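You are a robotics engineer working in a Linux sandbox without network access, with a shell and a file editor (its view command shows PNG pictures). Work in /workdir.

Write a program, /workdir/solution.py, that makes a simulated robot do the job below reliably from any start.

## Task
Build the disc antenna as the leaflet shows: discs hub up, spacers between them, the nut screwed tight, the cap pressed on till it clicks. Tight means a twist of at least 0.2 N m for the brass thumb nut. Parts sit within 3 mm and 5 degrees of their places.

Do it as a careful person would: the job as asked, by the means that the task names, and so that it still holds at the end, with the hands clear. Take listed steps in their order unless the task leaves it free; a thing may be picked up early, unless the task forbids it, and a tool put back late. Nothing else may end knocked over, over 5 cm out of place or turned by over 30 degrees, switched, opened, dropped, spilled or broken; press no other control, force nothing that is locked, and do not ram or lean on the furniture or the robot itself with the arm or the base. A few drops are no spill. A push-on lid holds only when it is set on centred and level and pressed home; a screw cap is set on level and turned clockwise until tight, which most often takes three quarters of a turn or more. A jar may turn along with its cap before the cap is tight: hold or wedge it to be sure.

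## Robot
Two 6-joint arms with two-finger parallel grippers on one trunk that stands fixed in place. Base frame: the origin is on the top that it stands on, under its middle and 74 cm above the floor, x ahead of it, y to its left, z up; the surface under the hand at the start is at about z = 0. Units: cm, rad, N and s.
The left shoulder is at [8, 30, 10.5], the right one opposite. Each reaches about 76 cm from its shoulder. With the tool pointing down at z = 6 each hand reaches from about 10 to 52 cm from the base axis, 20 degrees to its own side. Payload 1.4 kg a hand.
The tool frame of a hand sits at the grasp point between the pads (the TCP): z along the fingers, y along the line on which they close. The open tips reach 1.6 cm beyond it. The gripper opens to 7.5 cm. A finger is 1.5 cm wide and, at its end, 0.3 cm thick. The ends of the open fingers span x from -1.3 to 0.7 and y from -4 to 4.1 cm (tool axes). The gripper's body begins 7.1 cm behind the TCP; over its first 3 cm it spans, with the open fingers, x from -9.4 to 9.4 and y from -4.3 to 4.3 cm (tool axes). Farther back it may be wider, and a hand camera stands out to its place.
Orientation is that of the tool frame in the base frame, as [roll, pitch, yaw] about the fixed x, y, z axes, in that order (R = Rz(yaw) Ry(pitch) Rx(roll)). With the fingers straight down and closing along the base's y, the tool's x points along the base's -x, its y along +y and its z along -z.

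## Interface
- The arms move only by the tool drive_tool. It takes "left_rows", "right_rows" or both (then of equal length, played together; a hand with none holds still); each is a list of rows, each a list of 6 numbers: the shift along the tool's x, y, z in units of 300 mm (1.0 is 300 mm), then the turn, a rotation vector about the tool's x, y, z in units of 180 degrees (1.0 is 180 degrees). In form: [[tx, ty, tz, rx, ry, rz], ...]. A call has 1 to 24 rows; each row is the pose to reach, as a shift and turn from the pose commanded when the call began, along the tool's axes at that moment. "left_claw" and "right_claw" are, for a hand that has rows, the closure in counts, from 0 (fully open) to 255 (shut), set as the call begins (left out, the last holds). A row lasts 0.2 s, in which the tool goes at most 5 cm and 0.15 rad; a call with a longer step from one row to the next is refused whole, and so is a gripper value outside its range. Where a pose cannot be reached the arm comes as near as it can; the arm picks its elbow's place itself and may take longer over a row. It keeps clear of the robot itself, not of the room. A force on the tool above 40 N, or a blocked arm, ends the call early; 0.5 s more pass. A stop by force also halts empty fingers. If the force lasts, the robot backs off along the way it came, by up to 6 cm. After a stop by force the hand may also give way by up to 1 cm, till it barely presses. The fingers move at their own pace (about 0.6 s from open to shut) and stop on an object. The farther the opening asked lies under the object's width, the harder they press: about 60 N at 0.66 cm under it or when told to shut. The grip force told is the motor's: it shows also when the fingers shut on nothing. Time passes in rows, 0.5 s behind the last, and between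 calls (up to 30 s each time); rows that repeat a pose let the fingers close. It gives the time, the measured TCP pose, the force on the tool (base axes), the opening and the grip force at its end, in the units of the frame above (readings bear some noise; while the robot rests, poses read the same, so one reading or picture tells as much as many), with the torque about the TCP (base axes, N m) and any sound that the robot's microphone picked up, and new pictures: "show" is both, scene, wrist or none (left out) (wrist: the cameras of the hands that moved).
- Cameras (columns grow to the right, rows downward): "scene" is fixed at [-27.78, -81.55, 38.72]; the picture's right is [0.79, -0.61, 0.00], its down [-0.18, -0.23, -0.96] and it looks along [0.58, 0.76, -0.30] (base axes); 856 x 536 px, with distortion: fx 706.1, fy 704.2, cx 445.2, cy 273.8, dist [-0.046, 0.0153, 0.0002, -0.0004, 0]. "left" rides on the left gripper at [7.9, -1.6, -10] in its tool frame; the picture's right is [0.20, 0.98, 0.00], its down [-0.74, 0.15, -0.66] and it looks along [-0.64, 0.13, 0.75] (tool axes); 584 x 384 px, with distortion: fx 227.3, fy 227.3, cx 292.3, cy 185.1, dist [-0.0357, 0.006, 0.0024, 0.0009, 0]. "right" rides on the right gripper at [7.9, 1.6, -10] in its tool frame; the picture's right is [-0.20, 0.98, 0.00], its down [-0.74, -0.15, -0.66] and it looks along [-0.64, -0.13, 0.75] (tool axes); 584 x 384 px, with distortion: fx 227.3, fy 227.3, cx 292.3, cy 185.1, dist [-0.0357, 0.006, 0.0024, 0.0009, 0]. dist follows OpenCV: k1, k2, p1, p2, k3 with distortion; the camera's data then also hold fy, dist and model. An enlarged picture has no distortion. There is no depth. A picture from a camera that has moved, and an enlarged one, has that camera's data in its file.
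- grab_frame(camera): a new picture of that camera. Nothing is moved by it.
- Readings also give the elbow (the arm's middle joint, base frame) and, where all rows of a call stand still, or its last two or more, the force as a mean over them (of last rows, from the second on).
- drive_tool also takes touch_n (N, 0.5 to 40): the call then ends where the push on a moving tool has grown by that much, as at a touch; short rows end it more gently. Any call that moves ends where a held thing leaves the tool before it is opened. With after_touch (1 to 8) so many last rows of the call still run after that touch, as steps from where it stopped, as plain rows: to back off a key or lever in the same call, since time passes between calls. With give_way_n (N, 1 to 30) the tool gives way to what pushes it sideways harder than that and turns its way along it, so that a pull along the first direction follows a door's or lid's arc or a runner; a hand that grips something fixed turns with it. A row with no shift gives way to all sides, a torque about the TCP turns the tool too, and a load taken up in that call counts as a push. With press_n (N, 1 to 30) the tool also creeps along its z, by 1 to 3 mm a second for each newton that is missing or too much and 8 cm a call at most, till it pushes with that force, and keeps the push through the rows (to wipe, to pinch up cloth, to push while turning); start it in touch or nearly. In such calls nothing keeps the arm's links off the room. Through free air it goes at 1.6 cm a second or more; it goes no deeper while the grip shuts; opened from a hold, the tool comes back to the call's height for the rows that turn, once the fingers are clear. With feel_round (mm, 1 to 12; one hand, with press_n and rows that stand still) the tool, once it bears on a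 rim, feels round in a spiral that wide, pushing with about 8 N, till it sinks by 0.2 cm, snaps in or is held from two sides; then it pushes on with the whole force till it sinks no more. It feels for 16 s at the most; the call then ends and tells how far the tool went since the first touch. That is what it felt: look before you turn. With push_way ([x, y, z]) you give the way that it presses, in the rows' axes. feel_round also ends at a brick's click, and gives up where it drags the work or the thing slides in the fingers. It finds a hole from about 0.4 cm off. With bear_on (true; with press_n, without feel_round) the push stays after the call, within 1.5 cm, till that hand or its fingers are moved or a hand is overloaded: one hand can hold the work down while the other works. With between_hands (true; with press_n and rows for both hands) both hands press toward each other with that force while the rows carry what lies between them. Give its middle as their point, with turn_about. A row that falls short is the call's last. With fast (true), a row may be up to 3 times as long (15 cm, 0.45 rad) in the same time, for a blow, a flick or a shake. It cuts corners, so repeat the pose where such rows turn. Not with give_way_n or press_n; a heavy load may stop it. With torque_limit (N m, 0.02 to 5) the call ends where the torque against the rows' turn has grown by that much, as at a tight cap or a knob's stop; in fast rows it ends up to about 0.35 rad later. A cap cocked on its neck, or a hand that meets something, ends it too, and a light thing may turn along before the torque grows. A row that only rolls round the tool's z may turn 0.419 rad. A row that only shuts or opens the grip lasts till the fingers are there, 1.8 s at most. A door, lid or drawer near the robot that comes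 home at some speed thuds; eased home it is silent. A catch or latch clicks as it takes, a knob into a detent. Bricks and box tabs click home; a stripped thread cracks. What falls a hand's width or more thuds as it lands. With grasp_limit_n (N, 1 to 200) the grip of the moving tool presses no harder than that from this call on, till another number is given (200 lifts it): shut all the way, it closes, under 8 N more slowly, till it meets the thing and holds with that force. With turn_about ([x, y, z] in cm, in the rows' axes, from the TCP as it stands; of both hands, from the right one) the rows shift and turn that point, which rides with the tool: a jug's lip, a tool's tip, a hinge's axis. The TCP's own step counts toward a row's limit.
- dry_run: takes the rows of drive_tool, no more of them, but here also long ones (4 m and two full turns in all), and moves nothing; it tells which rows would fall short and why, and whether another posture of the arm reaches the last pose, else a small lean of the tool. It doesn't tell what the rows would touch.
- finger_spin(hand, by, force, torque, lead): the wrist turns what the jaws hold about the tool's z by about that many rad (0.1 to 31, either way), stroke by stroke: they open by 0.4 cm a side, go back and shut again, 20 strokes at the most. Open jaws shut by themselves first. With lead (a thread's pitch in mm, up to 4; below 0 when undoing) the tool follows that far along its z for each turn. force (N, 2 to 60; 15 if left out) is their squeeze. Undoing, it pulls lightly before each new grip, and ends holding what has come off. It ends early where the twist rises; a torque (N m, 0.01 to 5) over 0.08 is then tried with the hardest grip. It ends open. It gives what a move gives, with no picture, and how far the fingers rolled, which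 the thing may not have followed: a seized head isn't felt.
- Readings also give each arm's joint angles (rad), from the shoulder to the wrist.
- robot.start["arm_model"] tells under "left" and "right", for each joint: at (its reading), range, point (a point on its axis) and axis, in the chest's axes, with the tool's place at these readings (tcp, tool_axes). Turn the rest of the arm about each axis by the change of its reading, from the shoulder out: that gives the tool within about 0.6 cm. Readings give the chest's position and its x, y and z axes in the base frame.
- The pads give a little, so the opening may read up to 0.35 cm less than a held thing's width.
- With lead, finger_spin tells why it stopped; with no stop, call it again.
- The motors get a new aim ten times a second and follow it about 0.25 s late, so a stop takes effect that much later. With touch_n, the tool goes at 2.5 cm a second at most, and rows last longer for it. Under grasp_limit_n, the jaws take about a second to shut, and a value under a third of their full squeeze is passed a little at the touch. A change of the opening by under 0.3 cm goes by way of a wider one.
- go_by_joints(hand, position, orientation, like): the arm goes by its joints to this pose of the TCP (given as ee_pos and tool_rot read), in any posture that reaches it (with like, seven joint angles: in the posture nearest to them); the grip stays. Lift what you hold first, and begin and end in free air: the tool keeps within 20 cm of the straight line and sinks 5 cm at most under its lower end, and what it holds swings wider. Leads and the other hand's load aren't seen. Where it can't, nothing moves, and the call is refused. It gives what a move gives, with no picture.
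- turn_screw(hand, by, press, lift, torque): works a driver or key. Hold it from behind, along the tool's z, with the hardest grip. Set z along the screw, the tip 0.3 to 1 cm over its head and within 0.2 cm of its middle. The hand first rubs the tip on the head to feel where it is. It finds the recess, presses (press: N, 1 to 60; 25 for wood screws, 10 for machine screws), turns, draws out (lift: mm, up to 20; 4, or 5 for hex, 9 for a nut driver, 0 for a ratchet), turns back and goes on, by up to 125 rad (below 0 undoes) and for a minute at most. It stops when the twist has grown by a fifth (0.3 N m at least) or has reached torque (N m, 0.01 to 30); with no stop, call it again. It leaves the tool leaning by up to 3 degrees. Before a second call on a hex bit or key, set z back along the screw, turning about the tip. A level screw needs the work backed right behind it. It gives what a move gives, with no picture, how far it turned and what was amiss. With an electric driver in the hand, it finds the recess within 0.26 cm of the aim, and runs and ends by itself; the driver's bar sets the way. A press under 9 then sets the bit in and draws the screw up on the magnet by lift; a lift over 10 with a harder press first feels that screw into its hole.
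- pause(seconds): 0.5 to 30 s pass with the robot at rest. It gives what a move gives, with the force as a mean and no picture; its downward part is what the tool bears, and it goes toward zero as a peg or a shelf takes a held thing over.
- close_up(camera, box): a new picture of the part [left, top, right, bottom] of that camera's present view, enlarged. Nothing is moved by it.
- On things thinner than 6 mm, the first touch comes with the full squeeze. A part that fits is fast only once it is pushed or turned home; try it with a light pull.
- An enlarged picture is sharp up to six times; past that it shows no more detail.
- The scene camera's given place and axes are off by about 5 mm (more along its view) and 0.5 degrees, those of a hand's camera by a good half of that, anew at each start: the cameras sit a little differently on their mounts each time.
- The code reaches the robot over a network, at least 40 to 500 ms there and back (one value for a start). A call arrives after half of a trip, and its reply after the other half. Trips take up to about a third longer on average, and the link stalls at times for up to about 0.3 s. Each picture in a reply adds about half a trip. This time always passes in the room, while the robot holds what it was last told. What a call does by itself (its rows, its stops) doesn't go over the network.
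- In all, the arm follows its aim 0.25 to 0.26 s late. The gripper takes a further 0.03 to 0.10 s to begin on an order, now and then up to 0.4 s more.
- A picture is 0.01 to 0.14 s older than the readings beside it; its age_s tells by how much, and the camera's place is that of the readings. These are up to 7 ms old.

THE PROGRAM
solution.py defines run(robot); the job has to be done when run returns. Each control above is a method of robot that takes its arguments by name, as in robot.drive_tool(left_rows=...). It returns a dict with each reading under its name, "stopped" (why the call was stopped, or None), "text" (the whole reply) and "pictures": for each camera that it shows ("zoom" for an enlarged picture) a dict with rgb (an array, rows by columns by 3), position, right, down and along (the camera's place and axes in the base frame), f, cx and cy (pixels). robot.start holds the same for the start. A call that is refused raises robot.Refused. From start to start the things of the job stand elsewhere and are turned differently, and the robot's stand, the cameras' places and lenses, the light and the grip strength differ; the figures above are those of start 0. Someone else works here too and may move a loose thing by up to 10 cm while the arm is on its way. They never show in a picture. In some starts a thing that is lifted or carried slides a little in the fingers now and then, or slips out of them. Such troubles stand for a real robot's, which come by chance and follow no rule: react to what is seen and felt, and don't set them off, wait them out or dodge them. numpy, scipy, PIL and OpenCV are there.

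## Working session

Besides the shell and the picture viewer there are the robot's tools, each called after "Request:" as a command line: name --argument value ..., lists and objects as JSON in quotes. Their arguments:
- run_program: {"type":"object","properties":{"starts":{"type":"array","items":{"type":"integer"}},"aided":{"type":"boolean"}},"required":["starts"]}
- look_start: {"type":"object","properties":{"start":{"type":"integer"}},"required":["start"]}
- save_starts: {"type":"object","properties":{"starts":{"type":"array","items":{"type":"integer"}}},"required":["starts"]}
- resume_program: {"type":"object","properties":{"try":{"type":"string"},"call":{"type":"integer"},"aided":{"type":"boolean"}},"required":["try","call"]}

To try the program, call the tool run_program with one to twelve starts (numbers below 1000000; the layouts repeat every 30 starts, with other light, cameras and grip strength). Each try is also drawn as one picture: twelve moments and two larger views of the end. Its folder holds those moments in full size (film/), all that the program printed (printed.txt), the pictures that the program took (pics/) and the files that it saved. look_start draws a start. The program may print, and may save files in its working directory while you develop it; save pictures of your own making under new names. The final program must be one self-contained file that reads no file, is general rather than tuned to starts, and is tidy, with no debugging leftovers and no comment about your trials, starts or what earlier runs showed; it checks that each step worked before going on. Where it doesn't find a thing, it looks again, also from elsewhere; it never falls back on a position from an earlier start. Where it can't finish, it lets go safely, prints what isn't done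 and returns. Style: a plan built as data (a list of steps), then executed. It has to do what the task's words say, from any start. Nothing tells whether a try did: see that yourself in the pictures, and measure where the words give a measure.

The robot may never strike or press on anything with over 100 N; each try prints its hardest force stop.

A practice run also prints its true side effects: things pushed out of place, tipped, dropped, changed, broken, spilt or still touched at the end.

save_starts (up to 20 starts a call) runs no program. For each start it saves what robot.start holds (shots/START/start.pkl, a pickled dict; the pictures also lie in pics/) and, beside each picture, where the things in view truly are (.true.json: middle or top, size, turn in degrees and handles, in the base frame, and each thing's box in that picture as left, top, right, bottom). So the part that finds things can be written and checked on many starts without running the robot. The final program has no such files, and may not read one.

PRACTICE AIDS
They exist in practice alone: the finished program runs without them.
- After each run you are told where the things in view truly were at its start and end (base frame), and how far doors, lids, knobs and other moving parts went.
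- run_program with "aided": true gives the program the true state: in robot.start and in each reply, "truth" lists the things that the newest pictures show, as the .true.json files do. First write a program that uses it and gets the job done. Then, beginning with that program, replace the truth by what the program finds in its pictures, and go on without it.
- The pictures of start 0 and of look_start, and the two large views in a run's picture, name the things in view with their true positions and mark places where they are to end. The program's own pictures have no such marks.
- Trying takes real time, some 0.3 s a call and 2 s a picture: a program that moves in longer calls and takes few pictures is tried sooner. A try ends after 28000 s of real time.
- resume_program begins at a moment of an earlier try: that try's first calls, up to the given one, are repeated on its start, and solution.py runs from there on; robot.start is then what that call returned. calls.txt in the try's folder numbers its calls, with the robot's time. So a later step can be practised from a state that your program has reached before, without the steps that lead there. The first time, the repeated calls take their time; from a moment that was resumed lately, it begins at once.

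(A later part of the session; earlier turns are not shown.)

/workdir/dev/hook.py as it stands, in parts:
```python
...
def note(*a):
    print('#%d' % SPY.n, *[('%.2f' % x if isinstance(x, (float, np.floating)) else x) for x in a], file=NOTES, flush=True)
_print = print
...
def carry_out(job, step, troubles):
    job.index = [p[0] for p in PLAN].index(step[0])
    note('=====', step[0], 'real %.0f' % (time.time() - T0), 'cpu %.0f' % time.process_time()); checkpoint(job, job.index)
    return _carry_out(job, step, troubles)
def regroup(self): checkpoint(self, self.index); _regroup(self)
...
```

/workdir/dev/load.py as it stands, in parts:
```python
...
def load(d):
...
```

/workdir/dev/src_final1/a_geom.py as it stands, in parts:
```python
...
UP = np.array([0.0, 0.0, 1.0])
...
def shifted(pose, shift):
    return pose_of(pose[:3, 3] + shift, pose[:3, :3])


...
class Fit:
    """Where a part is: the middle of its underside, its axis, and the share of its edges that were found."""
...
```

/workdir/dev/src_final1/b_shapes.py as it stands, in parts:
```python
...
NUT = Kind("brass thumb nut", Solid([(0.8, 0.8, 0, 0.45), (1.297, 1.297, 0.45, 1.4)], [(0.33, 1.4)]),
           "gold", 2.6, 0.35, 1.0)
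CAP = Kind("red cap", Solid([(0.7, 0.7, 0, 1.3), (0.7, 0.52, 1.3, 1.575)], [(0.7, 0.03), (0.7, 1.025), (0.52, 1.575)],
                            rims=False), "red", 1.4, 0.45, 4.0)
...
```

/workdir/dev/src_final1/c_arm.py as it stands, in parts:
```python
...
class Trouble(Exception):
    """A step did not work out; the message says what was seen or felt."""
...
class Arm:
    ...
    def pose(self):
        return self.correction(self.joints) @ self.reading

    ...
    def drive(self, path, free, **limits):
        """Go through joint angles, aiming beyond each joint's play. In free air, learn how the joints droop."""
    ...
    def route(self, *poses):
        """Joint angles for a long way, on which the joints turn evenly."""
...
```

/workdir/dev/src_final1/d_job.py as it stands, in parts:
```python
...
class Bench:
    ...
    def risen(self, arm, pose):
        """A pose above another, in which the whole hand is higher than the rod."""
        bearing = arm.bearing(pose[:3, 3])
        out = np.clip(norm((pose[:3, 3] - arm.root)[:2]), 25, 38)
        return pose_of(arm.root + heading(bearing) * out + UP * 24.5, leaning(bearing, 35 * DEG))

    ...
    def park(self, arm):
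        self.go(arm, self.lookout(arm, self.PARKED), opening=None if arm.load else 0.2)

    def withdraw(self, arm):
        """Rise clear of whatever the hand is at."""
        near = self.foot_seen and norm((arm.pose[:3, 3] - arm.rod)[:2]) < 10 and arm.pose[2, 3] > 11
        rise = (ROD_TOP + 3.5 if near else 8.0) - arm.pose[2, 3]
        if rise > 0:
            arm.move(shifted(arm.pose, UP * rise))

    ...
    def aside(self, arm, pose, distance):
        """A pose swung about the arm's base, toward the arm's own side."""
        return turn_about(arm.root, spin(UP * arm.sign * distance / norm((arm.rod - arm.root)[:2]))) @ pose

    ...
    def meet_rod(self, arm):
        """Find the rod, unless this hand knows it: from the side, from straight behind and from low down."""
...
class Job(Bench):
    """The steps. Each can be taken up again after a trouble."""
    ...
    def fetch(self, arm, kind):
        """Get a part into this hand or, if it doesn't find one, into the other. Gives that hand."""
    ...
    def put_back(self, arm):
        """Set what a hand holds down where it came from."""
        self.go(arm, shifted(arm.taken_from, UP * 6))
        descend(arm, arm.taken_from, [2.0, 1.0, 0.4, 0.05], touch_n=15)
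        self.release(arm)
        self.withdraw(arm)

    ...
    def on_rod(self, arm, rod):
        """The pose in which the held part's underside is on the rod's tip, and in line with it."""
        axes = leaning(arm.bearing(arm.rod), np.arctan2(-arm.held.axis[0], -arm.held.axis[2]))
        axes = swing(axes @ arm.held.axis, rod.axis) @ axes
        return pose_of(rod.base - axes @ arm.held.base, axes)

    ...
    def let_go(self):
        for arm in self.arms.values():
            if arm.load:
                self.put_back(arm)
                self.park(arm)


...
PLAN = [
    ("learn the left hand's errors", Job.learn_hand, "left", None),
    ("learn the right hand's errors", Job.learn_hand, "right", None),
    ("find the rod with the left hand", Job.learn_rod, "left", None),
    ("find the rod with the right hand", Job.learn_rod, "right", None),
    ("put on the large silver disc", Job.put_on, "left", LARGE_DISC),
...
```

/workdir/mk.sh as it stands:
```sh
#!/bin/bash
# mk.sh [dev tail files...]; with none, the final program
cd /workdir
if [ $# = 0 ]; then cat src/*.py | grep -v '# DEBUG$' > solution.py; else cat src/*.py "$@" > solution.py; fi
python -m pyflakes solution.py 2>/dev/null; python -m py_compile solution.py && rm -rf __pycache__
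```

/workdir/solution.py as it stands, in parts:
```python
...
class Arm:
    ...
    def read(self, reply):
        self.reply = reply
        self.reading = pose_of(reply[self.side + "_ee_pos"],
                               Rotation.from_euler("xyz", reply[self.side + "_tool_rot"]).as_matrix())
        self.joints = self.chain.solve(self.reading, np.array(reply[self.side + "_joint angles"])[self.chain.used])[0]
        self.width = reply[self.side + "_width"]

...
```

View /tmp/a.png

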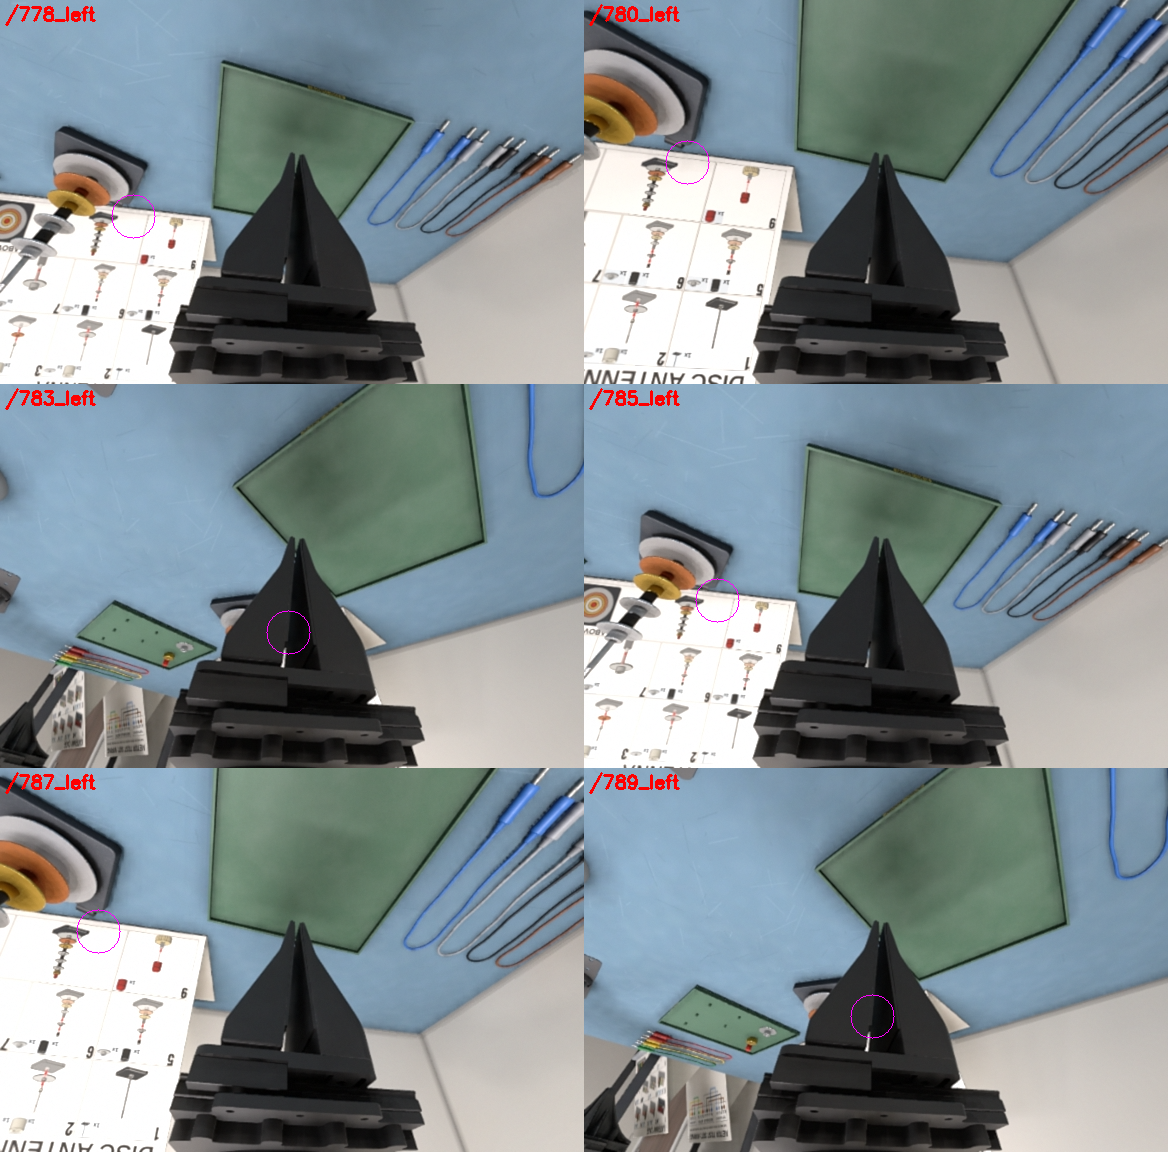

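```bash
cd /workdir && cat > dev/drops.py <<'E'
import random
_line_up = Job.line_up
def line_up(self, arm):
    if getattr(self, 'dropped', None) != self.index:
        self.dropped = self.index
        self.meet_rod(arm)
        goal = self.aside(arm, shifted(self.on_rod(arm, Fit(arm.rod, UP)), UP * 1.6), 6.7)
        path = arm.route(self.risen(arm, arm.pose), goal)
        k = random.randint(3, len(path) - 2)
        arm.drive(path[:k], True)
        note('DROP', arm.load.name, k, len(path), arm.pose[:3, 3], 'rod', arm.rod)
        arm.drive(path[k:k + 5], True, opening=arm.load.width + 0.6)
        arm.load = arm.held = None
        raise Trouble('dropped')
    return _line_up(self, arm)
Job.line_up = line_up
ATTEMPTS = 5
def print(*a, **k):
    if 'file' not in k: _print('#%d' % SPY.n, *a, file=NOTES, flush=True)
    else: _print(*a, **k)
def main(robot):
    job, troubles = Job(robot), (Trouble, robot.Refused, ValueError, cv2.error)
    for step in PLAN:
        if step[1] is Job.tighten: continue
        if step[3] is CAP: step = (step[0], lambda j, a, k: j.line_up(j.fetch(a, k)), step[2], CAP)
        if step[3] is NUT: step = (step[0], lambda j, a, k: (j.line_up(h := j.fetch(a, k)), j.withdraw(h), j.put_back(h), j.park(h)), step[2], NUT)
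        if not carry_out(job, step, troubles):
            note('FAILED', step[0]); _print('FAILED', SPY.n, step[0])
            try: job.regroup(); job.let_go()
            except troubles as t: note('letgo', t)
E
./mk.sh dev/hook.py dev/drops.py
```

```text
(no output)
```

Request:
run_program --starts '[181,182,184,187,190,193,196,200]' --aided true

```text
start 181: the program ran to its end; ended at 1522 s after 977 calls; force stops 0; side effects: da tip is still touched; picture: runs/046_start181/film.png
truly, at the start (base frame, cm): antenna foot middle [26.7, 1.8, 10.4], turned -61.0 degrees; large silver disc middle [36.0, 32.4, 1.0], turned -88.0 degrees; short white spacer middle [22.8, -22.5, 1.0], turned -90.0 degrees; copper disc middle [37.5, 21.9, 1.0], turned -88.0 degrees; short white spacer middle [22.8, -29.5, 1.0], turned -90.0 degrees; gold disc middle [24.2, 33.2, 1.0], turned -88.0 degrees; long black spacer middle [22.8, -36.5, 1.4], turned -90.0 degrees; small silver disc middle [23.7, 20.9, 1.0], turned -88.0 degrees; long black spacer middle [28.0, -21.9, 1.4], turned 50.0 degrees; small silver disc middle [28.5, 26.1, 1.0], turned -88.0 degrees; long black spacer middle [29.4, -29.5, 1.4], turned -90.0 degrees; small silver disc middle [36.2, -23.6, 1.0], turned 93.0 degrees; brass thumb nut middle [37.4, -30.7, 1.1], turned -90.0 degrees; red tip cap middle [37.4, -36.9, 1.2], turned -90.0 degrees; spacer tray middle [30.6, -29.5, 0.6], turned -90.0 degrees; disc tray middle [30.6, 27.4, 0.6], turned -88.0 degrees
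truly, at the end (base frame, cm): antenna foot middle [26.7, 1.8, 10.4], turned -61.0 degrees; large silver disc middle [26.7, 1.7, 3.2], turned -145.0 degrees; copper disc middle [26.7, 1.8, 5.5], turned -123.0 degrees; gold disc middle [26.7, 1.8, 7.8], turned 180.0 degrees; long black spacer middle [26.7, 1.8, 13.8], turned 23.0 degrees; small silver disc middle [26.7, 1.7, 11.0], turned -75.0 degrees; small silver disc middle [26.7, 1.8, 12.2], turned -14.0 degrees; long black spacer middle [41.0, -43.2, 1.0], turned 134.0 degrees; small silver disc middle [26.7, 1.8, 15.4], turned 46.0 degrees; red tip cap middle [26.7, 1.7, 21.8], turned -88.0 degrees; blue test plug middle [20.9, 45.5, 0.6], turned 90.0 degrees; blue test plug middle [20.9, 49.5, 0.6], turned 90.0 degrees; grey test plug middle [20.9, 51.5, 0.6], turned 90.0 degrees; disc tray middle [30.7, 27.4, 0.6], turned -88.0 degrees; blue test lead middle [33.0, 47.5, 0.3]; grey test plug middle [20.9, 55.5, 0.6], turned 90.0 degrees
FAILED 573 put on the second black spacer

start 182: the program ran to its end; ended at 2007 s after 1375 calls; force stops 0; side effects: da tip is still touched; picture: runs/046_start182/film.png
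truly, at the start (base frame, cm): antenna foot middle [21.3, -12.8, 10.4], turned 173.0 degrees; large silver disc middle [30.8, 23.8, 1.0], turned -85.0 degrees; short white spacer middle [17.8, -32.5, 1.0], turned -90.0 degrees; copper disc middle [32.8, 13.4, 1.0], turned -85.0 degrees; gold disc middle [19.0, 24.0, 1.0], turned -85.0 degrees; small silver disc middle [19.1, 11.8, 1.0], turned -85.0 degrees; long black spacer middle [24.4, -32.5, 1.4], turned -90.0 degrees; small silver disc middle [23.6, 17.2, 1.0], turned -85.0 degrees; long black spacer middle [24.4, -39.5, 1.4], turned -90.0 degrees; small silver disc middle [34.2, -34.4, 1.0], turned -157.0 degrees; brass thumb nut middle [33.7, -40.1, 1.1], turned 156.0 degrees; red tip cap middle [32.4, -46.9, 1.2], turned -90.0 degrees; blue test lead middle [28.0, 37.5, 0.3]; spacer tray middle [25.6, -39.5, 0.6], turned -90.0 degrees; disc tray middle [25.7, 18.6, 0.6], turned -85.0 degrees; grey test lead middle [28.0, 43.5, 0.3]
truly, at the end (base frame, cm): antenna foot middle [21.3, -12.8, 10.4], turned 173.0 degrees; large silver disc middle [21.3, -12.8, 3.2], turned -138.0 degrees; short white spacer middle [21.4, -12.8, 4.3], turned -106.0 degrees; copper disc middle [28.0, -7.9, 2.0], turned -108.0 degrees; gold disc middle [21.4, -12.8, 6.6], turned -95.0 degrees; small silver disc middle [21.3, -12.8, 9.8], turned -85.0 degrees; long black spacer middle [21.3, -12.9, 14.5], turned -19.0 degrees; small silver disc middle [28.9, 3.1, 0.6], turned 73.0 degrees; small silver disc middle [21.4, -12.8, 12.9], turned -119.0 degrees; brass thumb nut middle [33.4, -34.7, 1.1], turned 165.0 degrees; red tip cap middle [21.3, -12.7, 21.7], turned -26.0 degrees; blue test plug middle [15.9, 39.5, 0.6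], turned 90.0 degrees; blue test plug middle [15.9, 35.5, 0.6], turned 90.0 degrees; grey test plug middle [15.9, 41.5, 0.6], turned 90.0 degrees; blue test lead middle [28.0, 37.5, 0.3]; grey test plug middle [15.9, 45.5, 0.6], turned 90.0 degrees
FAILED 382 put on the copper disc
FAILED 1226 put on the third small silver disc

start 184: the program ran to its end; ended at 1251 s after 936 calls; force stops 0; side effects: none; picture: runs/046_start184/film.png
truly, at the start (base frame, cm): antenna foot middle [39.3, -4.5, 10.4], turned -7.0 degrees; large silver disc middle [36.1, 32.3, 1.0], turned -90.0 degrees; short white spacer middle [22.7, -24.2, 1.0], turned -47.0 degrees; copper disc middle [37.2, 21.7, 1.0], turned -90.0 degrees; short white spacer middle [22.5, -28.3, 1.0], turned -170.0 degrees; gold disc middle [24.4, 33.5, 1.0], turned -90.0 degrees; long black spacer middle [24.0, -36.9, 1.4], turned -83.0 degrees; small silver disc middle [23.4, 21.3, 1.0], turned -90.0 degrees; long black spacer middle [28.8, -22.2, 1.4], turned -83.0 degrees; small silver disc middle [28.4, 26.3, 1.0], turned -90.0 degrees; long black spacer middle [29.7, -29.1, 1.4], turned -83.0 degrees; small silver disc middle [38.6, -23.2, 1.0], turned 111.0 degrees; brass thumb nut middle [37.8, -29.3, 1.1], turned -83.0 degrees; red tip cap middle [40.4, -34.9, 1.2], turned -62.0 degrees; spacer tray middle [30.9, -29.0, 0.6], turned -83.0 degrees; disc tray middle [30.6, 27.5, 0.6], turned -90.0 degrees
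truly, at the end (base frame, cm): antenna foot middle [39.3, -4.5, 10.4], turned -7.0 degrees; large silver disc middle [39.3, -4.6, 3.2], turned -139.0 degrees; short white spacer middle [39.2, -4.5, 6.6], turned 131.0 degrees; copper disc middle [39.3, -4.5, 5.5], turned -119.0 degrees; gold disc middle [39.3, -4.5, 7.8], turned -171.0 degrees; long black spacer middle [39.3, -4.4, 9.4], turned -19.0 degrees; small silver disc middle [39.3, -4.5, 14.1], turned 36.0 degrees; long black spacer middle [39.2, -4.5, 12.6], turned -5.0 degrees; small silver disc middle [39.2, -4.5, 11.0], turned -118.0 degrees; long black spacer middle [39.3, -4.5, 15.7], turned -70.0 degrees; small silver disc middle [39.3, -4.5, 17.3], turned 139.0 degrees; brass thumb nut middle [39.5, -29.2, 1.1], turned -82.0 degrees; red tip cap middle [44.0, -23.0, 0.8], turned -62.0 degrees; blue test plug middle [20.9, 45.5, 0.6], turned 90.0 degrees; blue test plug middle [20.9, 49.5, 0.6], turned 90.0 degrees; grey test plug middle [20.9, 51.5, 0.6], turned 90.0 degrees
FAILED 932 press on the cap till it clicks

start 187: the program ran to its end; ended at 1749 s after 1014 calls; force stops 0; side effects: da tip is still touched; picture: runs/046_start187/film.png
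truly, at the start (base frame, cm): antenna foot middle [18.1, 13.3, 10.4], turned -69.0 degrees; large silver disc middle [36.2, 44.7, 1.0], turned -87.0 degrees; short white spacer middle [22.8, -12.5, 1.0], turned -90.0 degrees; copper disc middle [37.8, 34.2, 1.0], turned -87.0 degrees; short white spacer middle [22.2, -18.2, 1.0], turned 134.0 degrees; gold disc middle [24.4, 45.4, 1.0], turned -87.0 degrees; long black spacer middle [22.7, -27.9, 1.4], turned -115.0 degrees; small silver disc middle [22.9, 31.6, 1.0], turned 121.0 degrees; long black spacer middle [29.4, -12.5, 1.4], turned -90.0 degrees; small silver disc middle [28.8, 38.3, 1.0], turned -87.0 degrees; long black spacer middle [28.5, -17.9, 1.4], turned -44.0 degrees; small silver disc middle [37.4, -13.5, 1.0], turned -90.0 degrees; brass thumb nut middle [37.4, -20.7, 1.1], turned -90.0 degrees; red tip cap middle [37.4, -26.9, 1.2], turned -90.0 degrees; disc tray middle [30.9, 39.7, 0.6], turned -87.0 degrees; spacer tray middle [30.6, -19.5, 0.6], turned -90.0 degrees
truly, at the end (base frame, cm): antenna foot middle [18.1, 13.3, 10.4], turned -69.0 degrees; large silver disc middle [18.1, 13.2, 3.2], turned -162.0 degrees; copper disc middle [18.1, 13.3, 5.5], turned -146.0 degrees; gold disc middle [18.1, 13.3, 7.8], turned -175.0 degrees; long black spacer middle [28.8, 5.6, 1.0], turned -136.0 degrees; small silver disc middle [18.2, 13.3, 11.0], turned 34.0 degrees; long black spacer middle [35.4, -9.3, 1.4], turned -123.0 degrees; small silver disc middle [18.1, 13.3, 12.2], turned -144.0 degrees; long black spacer middle [18.1, 13.3, 9.4], turned -43.0 degrees; small silver disc middle [18.2, 13.3, 13.4], turned 53.0 degrees; brass thumb nut middle [37.3, -17.6, 1.1], turned -89.0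 degrees; red tip cap middle [18.0, 13.3, 21.8], turned -22.0 degrees; disc tray middle [30.9, 39.7, 0.6], turned -87.0 degrees; blue test plug middle [20.9, 55.5, 0.6], turned 90.0 degrees; blue test plug middle [20.9, 59.5, 0.6], turned 90.0 degrees; blue test lead middle [33.0, 57.5, 0.3]
FAILED 610 put on the second black spacer
FAILED 779 put on the third black spacer

start 190: the program ran to its end; ended at 1925 s after 1175 calls; force stops 0; side effects: da tip is still touched; picture: runs/046_start190/film.png
truly, at the start (base frame, cm): antenna foot middle [19.7, 2.4, 10.4], turned -67.0 degrees; large silver disc middle [41.5, 36.6, 1.0], turned -89.0 degrees; short white spacer middle [26.4, -16.1, 1.0], turned -112.0 degrees; copper disc middle [42.8, 26.0, 1.0], turned -89.0 degrees; short white spacer middle [27.8, -24.5, 1.0], turned -90.0 degrees; gold disc middle [29.7, 39.2, 1.0], turned -117.0 degrees; long black spacer middle [27.8, -31.5, 1.4], turned -90.0 degrees; small silver disc middle [29.0, 25.4, 1.0], turned -89.0 degrees; long black spacer middle [34.4, -17.5, 1.4], turned -90.0 degrees; small silver disc middle [33.9, 30.5, 1.0], turned -89.0 degrees; long black spacer middle [34.9, -26.0, 1.4], turned 54.0 degrees; small silver disc middle [42.4, -18.5, 1.0], turned -90.0 degrees; brass thumb nut middle [42.4, -25.7, 1.1], turned -90.0 degrees; red tip cap middle [42.4, -31.9, 1.2], turned -90.0 degrees; disc tray middle [36.1, 31.7, 0.6], turned -89.0 degrees; spacer tray middle [35.6, -24.5, 0.6], turned -90.0 degrees
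truly, at the end (base frame, cm): antenna foot middle [19.7, 2.4, 10.4], turned -67.0 degrees; large silver disc middle [19.7, 2.4, 3.2], turned -161.0 degrees; short white spacer middle [20.8, -5.4, 0.7], turned 99.0 degrees; copper disc middle [19.6, 2.4, 5.5], turned -141.0 degrees; gold disc middle [19.7, 2.4, 6.7], turned 163.0 degrees; small silver disc middle [19.7, 2.4, 9.9], turned -129.0 degrees; long black spacer middle [19.7, 2.4, 8.3], turned -46.0 degrees; small silver disc middle [19.7, 2.4, 13.1], turned -147.0 degrees; long black spacer middle [19.6, 2.4, 11.5], turned 125.0 degrees; small silver disc middle [40.5, -17.4, 1.0], turned 45.0 degrees; brass thumb nut middle [42.7, -25.5, 1.1], turned -90.0 degrees; red tip cap middle [19.7, 2.4, 21.7], turned 20.0 degrees; blue test plug middle [25.9, 50.5, 0.6], turned 90.0 degrees; disc tray middle [36.1, 31.7, 0.6], turned -89.0 degrees; blue test plug middle [25.9, 54.5, 0.6], turned 90.0 degrees; grey test plug middle [25.9, 56.5, 0.6], turned 90.0 degrees
FAILED 384 put on the second white spacer
FAILED 810 put on the third black spacer
FAILED 1060 put on the third small silver disc

start 193: the program ran to its end; ended at 1682 s after 1155 calls; force stops 0; side effects: da tip is still touched; picture: runs/046_start193/film.png
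truly, at the start (base frame, cm): antenna foot middle [24.2, -5.0, 10.4], turned -157.0 degrees; large silver disc middle [36.1, 32.4, 1.0], turned -93.0 degrees; short white spacer middle [22.8, -22.5, 1.0], turned -90.0 degrees; copper disc middle [36.7, 21.8, 1.0], turned -93.0 degrees; short white spacer middle [22.8, -29.5, 1.0], turned -90.0 degrees; gold disc middle [24.4, 34.1, 1.0], turned -93.0 degrees; long black spacer middle [22.8, -36.5, 1.4], turned -90.0 degrees; small silver disc middle [22.9, 22.0, 1.0], turned -93.0 degrees; long black spacer middle [28.4, -21.5, 1.4], turned -8.0 degrees; small silver disc middle [28.1, 26.7, 1.0], turned -93.0 degrees; long black spacer middle [29.4, -29.5, 1.4], turned -90.0 degrees; small silver disc middle [37.4, -23.5, 1.0], turned -90.0 degrees; brass thumb nut middle [37.4, -30.7, 1.1], turned -90.0 degrees; red tip cap middle [37.4, -36.9, 1.2], turned -90.0 degrees; disc tray middle [30.4, 27.8, 0.6], turned -93.0 degrees; spacer tray middle [30.6, -29.5, 0.6], turned -90.0 degrees
truly, at the end (base frame, cm): antenna foot middle [24.2, -5.0, 10.4], turned -157.0 degrees; large silver disc middle [24.3, -5.0, 3.2], turned -158.0 degrees; copper disc middle [24.2, -4.9, 5.5], turned -139.0 degrees; short white spacer middle [24.3, -5.0, 6.6], turned 81.0 degrees; gold disc middle [24.3, -4.9, 7.8], turned 160.0 degrees; long black spacer middle [24.2, -5.0, 9.4], turned 15.0 degrees; small silver disc middle [24.2, -4.9, 11.0], turned -85.0 degrees; long black spacer middle [24.3, -5.0, 15.8], turned 1.0 degrees; small silver disc middle [34.5, 20.1, 1.0], turned -96.0 degrees; long black spacer middle [24.3, -4.9, 12.6], turned 67.0 degrees; small silver disc middle [24.3, -4.9, 14.2], turned -59.0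 degrees; brass thumb nut middle [36.5, -23.5, 1.1], turned -76.0 degrees; red tip cap middle [24.2, -4.9, 21.8], turned -25.0 degrees; blue test plug middle [20.9, 45.5, 0.6], turned 90.0 degrees; blue test plug middle [20.9, 49.5, 0.6], turned 90.0 degrees; disc tray middle [30.4, 27.8, 0.6], turned -93.0 degrees
FAILED 1038 put on the third small silver disc

start 196: the program ran to its end; ended at 1541 s after 1153 calls; force stops 0; side effects: da tip is still touched; picture: runs/046_start196/film.png
truly, at the start (base frame, cm): antenna foot middle [42.0, 7.1, 10.4], turned 92.0 degrees; large silver disc middle [39.5, 35.3, 1.0], turned -84.0 degrees; short white spacer middle [27.5, -18.0, 1.0], turned -88.0 degrees; copper disc middle [41.7, 24.9, 1.0], turned -84.0 degrees; short white spacer middle [27.8, -24.9, 1.0], turned -88.0 degrees; gold disc middle [27.7, 35.2, 1.0], turned -84.0 degrees; long black spacer middle [28.0, -31.9, 1.4], turned -88.0 degrees; small silver disc middle [27.5, 21.1, 1.0], turned 37.0 degrees; long black spacer middle [32.5, -19.4, 1.4], turned 26.0 degrees; small silver disc middle [32.5, 28.5, 1.0], turned -84.0 degrees; long black spacer middle [34.4, -24.7, 1.4], turned -88.0 degrees; small silver disc middle [40.1, -17.6, 1.0], turned 161.0 degrees; brass thumb nut middle [42.4, -25.6, 1.1], turned -88.0 degrees; red tip cap middle [42.6, -31.8, 1.2], turned -88.0 degrees; disc tray middle [34.5, 29.9, 0.6], turned -84.0 degrees; spacer tray middle [35.6, -24.7, 0.6], turned -88.0 degrees
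truly, at the end (base frame, cm): antenna foot middle [42.0, 7.1, 10.4], turned 92.0 degrees; large silver disc middle [42.1, 7.1, 3.2], turned -55.0 degrees; copper disc middle [42.0, 7.2, 5.5], turned -101.0 degrees; gold disc middle [42.1, 7.1, 7.8], turned -143.0 degrees; long black spacer middle [42.0, 7.2, 12.6], turned -19.0 degrees; small silver disc middle [42.0, 7.1, 11.0], turned 72.0 degrees; long black spacer middle [42.1, 7.2, 15.8], turned -20.0 degrees; small silver disc middle [42.1, 7.1, 14.2], turned -111.0 degrees; small silver disc middle [33.4, -22.1, 1.0], turned -124.0 degrees; brass thumb nut middle [40.6, -16.6, 1.1], turned -24.0 degrees; red tip cap middle [42.1, 7.1, 21.8], turned -38.0 degrees; blue test plug middle [25.9, 45.5, 0.6], turned 90.0 degrees; blue test plug middle [25.9, 49.5, 0.6], turned 90.0 degrees; grey test plug middle [25.9, 51.5, 0.6], turned 90.0 degrees; disc tray middle [34.6, 29.9, 0.6], turned -84.0 degrees; grey test plug middle [25.9, 55.5, 0.6], turned 90.0 degrees
FAILED 1036 put on the third small silver disc

start 200: the program ran to its end; ended at 1144 s after 860 calls; force stops 0; side effects: da tip is still touched; picture: runs/046_start200/film.png
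truly, at the start (base frame, cm): antenna foot middle [27.4, -8.9, 10.4], turned 129.0 degrees; large silver disc middle [36.3, 29.6, 1.0], turned -89.0 degrees; short white spacer middle [22.8, -27.5, 1.0], turned -90.0 degrees; copper disc middle [37.6, 19.0, 1.0], turned -89.0 degrees; short white spacer middle [22.8, -34.5, 1.0], turned -90.0 degrees; gold disc middle [24.6, 30.6, 1.0], turned -89.0 degrees; small silver disc middle [23.8, 18.4, 1.0], turned -89.0 degrees; long black spacer middle [29.4, -27.5, 1.4], turned -90.0 degrees; small silver disc middle [28.7, 23.5, 1.0], turned -89.0 degrees; long black spacer middle [29.4, -34.5, 1.4], turned -90.0 degrees; small silver disc middle [37.4, -28.5, 1.0], turned -90.0 degrees; brass thumb nut middle [37.4, -35.7, 1.1], turned -90.0 degrees; red tip cap middle [36.9, -40.7, 1.2], turned -60.0 degrees; disc tray middle [30.9, 24.7, 0.6], turned -89.0 degrees; spacer tray middle [30.6, -34.5, 0.6], turned -90.0 degrees; blue test lead middle [33.0, 42.5, 0.3]
truly, at the end (base frame, cm): antenna foot middle [27.4, -8.9, 10.4], turned 129.0 degrees; large silver disc middle [27.4, -8.8, 3.2], turned -149.0 degrees; copper disc middle [27.4, -8.8, 5.5], turned -128.0 degrees; gold disc middle [27.4, -8.9, 7.8], turned 167.0 degrees; small silver disc middle [27.5, -8.8, 11.0], turned -81.0 degrees; small silver disc middle [27.4, -8.8, 14.1], turned -101.0 degrees; long black spacer middle [27.5, -8.9, 15.7], turned -105.0 degrees; small silver disc middle [27.5, -8.8, 17.3], turned -47.0 degrees; red tip cap middle [27.4, -8.8, 21.8], turned 6.0 degrees; blue test plug middle [20.9, 40.5, 0.6], turned 90.0 degrees; blue test plug middle [20.9, 44.5, 0.6], turned 90.0 degrees; grey test plug middle [20.9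, 46.5, 0.6], turned 90.0 degrees; blue test lead middle [33.0, 42.5, 0.3]; grey test plug middle [20.9, 50.5, 0.6], turned 90.0 degrees; grey test lead middle [33.0, 48.5, 0.3]; black test plug middle [20.9, 52.5, 0.6], turned 90.0 degrees
```

```bash
cd /workdir && cp dev/final_v1.py solution.py; cat > dev/dropfail.py <<'E'
import pickle,glob,re,sys,numpy as np
for d in sorted(glob.glob('/workdir/runs/%s_*'%sys.argv[1])):
    N=open(d+'/notes.txt').read(); L=pickle.load(open(d+'/log.pkl','rb'))
    print(d[-12:],'drops',N.count('DROP'))
    for sec in re.split(r'(?=#\d+ =====)',N):
        if 'FAILED' not in sec: continue
        n0,s=re.match(r'#(\d+) ===== (.*?) real',sec).groups(); n1=int(re.search(r'#(\d+) FAILED',sec)[1])
        word=[w for w in ('large','copper','gold','small','white','black','nut','cap') if w in s][0]
        out={}
        for f in L[max(int(n0),n1-45):n1]:
            for x in f['r'].get('truth') or []:
                if word in x['name'] and 'plug' not in x['name'] and 'lead' not in x['name'] and x['centre'][2]<4: out[tuple(np.round(np.array(x['centre'][:2])/2))]=(x['centre'],x['tilt'])
        print('  ',n0,n1,s,list(out.values()))
        for l in re.findall(r'#(\d+) '+re.escape(s)+r': (.*)',sec): print('        ',l[0],l[1][:100])
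E
python dev/dropfail.py 046
```

```text
046_start181 drops 13
   490 573 put on the second black spacer [([35.4, -9.2, 1.0], 0), ([39.9, -43.7, 0.7], 90)]
         507 dropped
         540 the black spacer is no longer seen where it was
         551 the black spacer is no longer seen where it was
         562 the black spacer is no longer seen where it was
         573 the black spacer is no longer seen where it was
046_start182 drops 12
   176 382 put on the copper disc [([28.0, -7.9, 2.0], 26)]
         193 dropped
         241 no copper disc is in sight and in reach
         288 no copper disc is in sight and in reach
         335 no copper disc is in sight and in reach
         382 no copper disc is in sight and in reach
   958 1226 put on the third small silver disc [([28.9, 3.1, 0.6], 180)]
         1010 no small silver disc is in sight and in reach
         1064 no small silver disc is in sight and in reach
         1118 no small silver disc is in sight and in reach
         1172 no small silver disc is in sight and in reach
         1226 no small silver disc is in sight and in reach
046_start184 drops 13
   834 932 press on the cap till it clicks [([44.0, -23.0, 0.8], 0)]
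         853 dropped
         867 the red cap is no longer seen where it was
         885 the fingers do not shut on the red cap: they stand 1.53 cm apart
         911 the fingers do not shut on the red cap: they stand 1.51 cm apart
         932 the red cap is no longer seen where it was
046_start187 drops 12
   510 610 put on the second black spacer [([28.8, 5.6, 1.0], 0), ([37.1, -11.2, 1.2], 99)]
         527 dropped
         547 the black spacer is no longer seen where it was
         568 the black spacer is no longer seen where it was
         589 the black spacer is no longer seen where it was
         610 the black spacer is no longer seen where it was
   677 779 put on the third black spacer [([28.8, 5.6, 1.0], 0), ([37.1, -11.2, 1.2], 99)]
         695 the black spacer is no longer seen where it was
         716 the black spacer is no longer seen where it was
         737 the black spacer is no longer seen where it was
         757 the black spacer is no longer seen where it was
         779 the black spacer is no longer seen where it was
046_start190 drops 11
   241 384 put on the second white spacer [([20.8, -5.4, 0.7], 90)]
         289 the fingers do not get down beside the white spacer
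         312 the fingers do not get down beside the white spacer
         337 the fingers do not get down beside the white spacer
         360 the fingers do not get down beside the white spacer
         384 the fingers do not get down beside the white spacer
   724 810 put on the third black spacer [([17.5, -36.7, 0.7], 90)]
         738 the fingers do not get down beside the black spacer
         756 the fingers do not get down beside the black spacer
         774 the fingers do not get down beside the black spacer
         792 the fingers do not get down beside the black spacer
         810 the fingers do not get down beside the black spacer
   814 1060 put on the third small silver disc [([40.5, -17.4, 1.0], 180)]
         831 dropped
         889 no small silver disc is in sight and in reach
         946 no small silver disc is in sight and in reach
         1003 no small silver disc is in sight and in reach
         1060 no small silver disc is in sight and in reach
046_start193 drops 12
   756 1038 put on the third small silver disc [([34.5, 20.1, 1.0], 180)]
         811 no small silver disc is in sight and in reach
         868 no small silver disc is in sight and in reach
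         925 no small silver disc is in sight and in reach
         982 no small silver disc is in sight and in reach
         1038 no small silver disc is in sight and in reach
046_start196 drops 13
   785 1036 put on the third small silver disc [([41.5, -17.0, 1.0], 180)]
         802 dropped
         862 no small silver disc is in sight and in reach
         920 no small silver disc is in sight and in reach
         978 no small silver disc is in sight and in reach
         1036 no small silver disc is in sight and in reach
046_start200 drops 13
```

```bash
cd /workdir && ls && cmp solution.py dev/final_v1.py && echo same; wc -l src/*.py
```

```text
dev
mk.sh
pics
runs
shots
solution.py
src
start0
same
  363 src/a_geom.py
  299 src/b_shapes.py
  301 src/c_arm.py
  820 src/d_job.py
 1783 total
```

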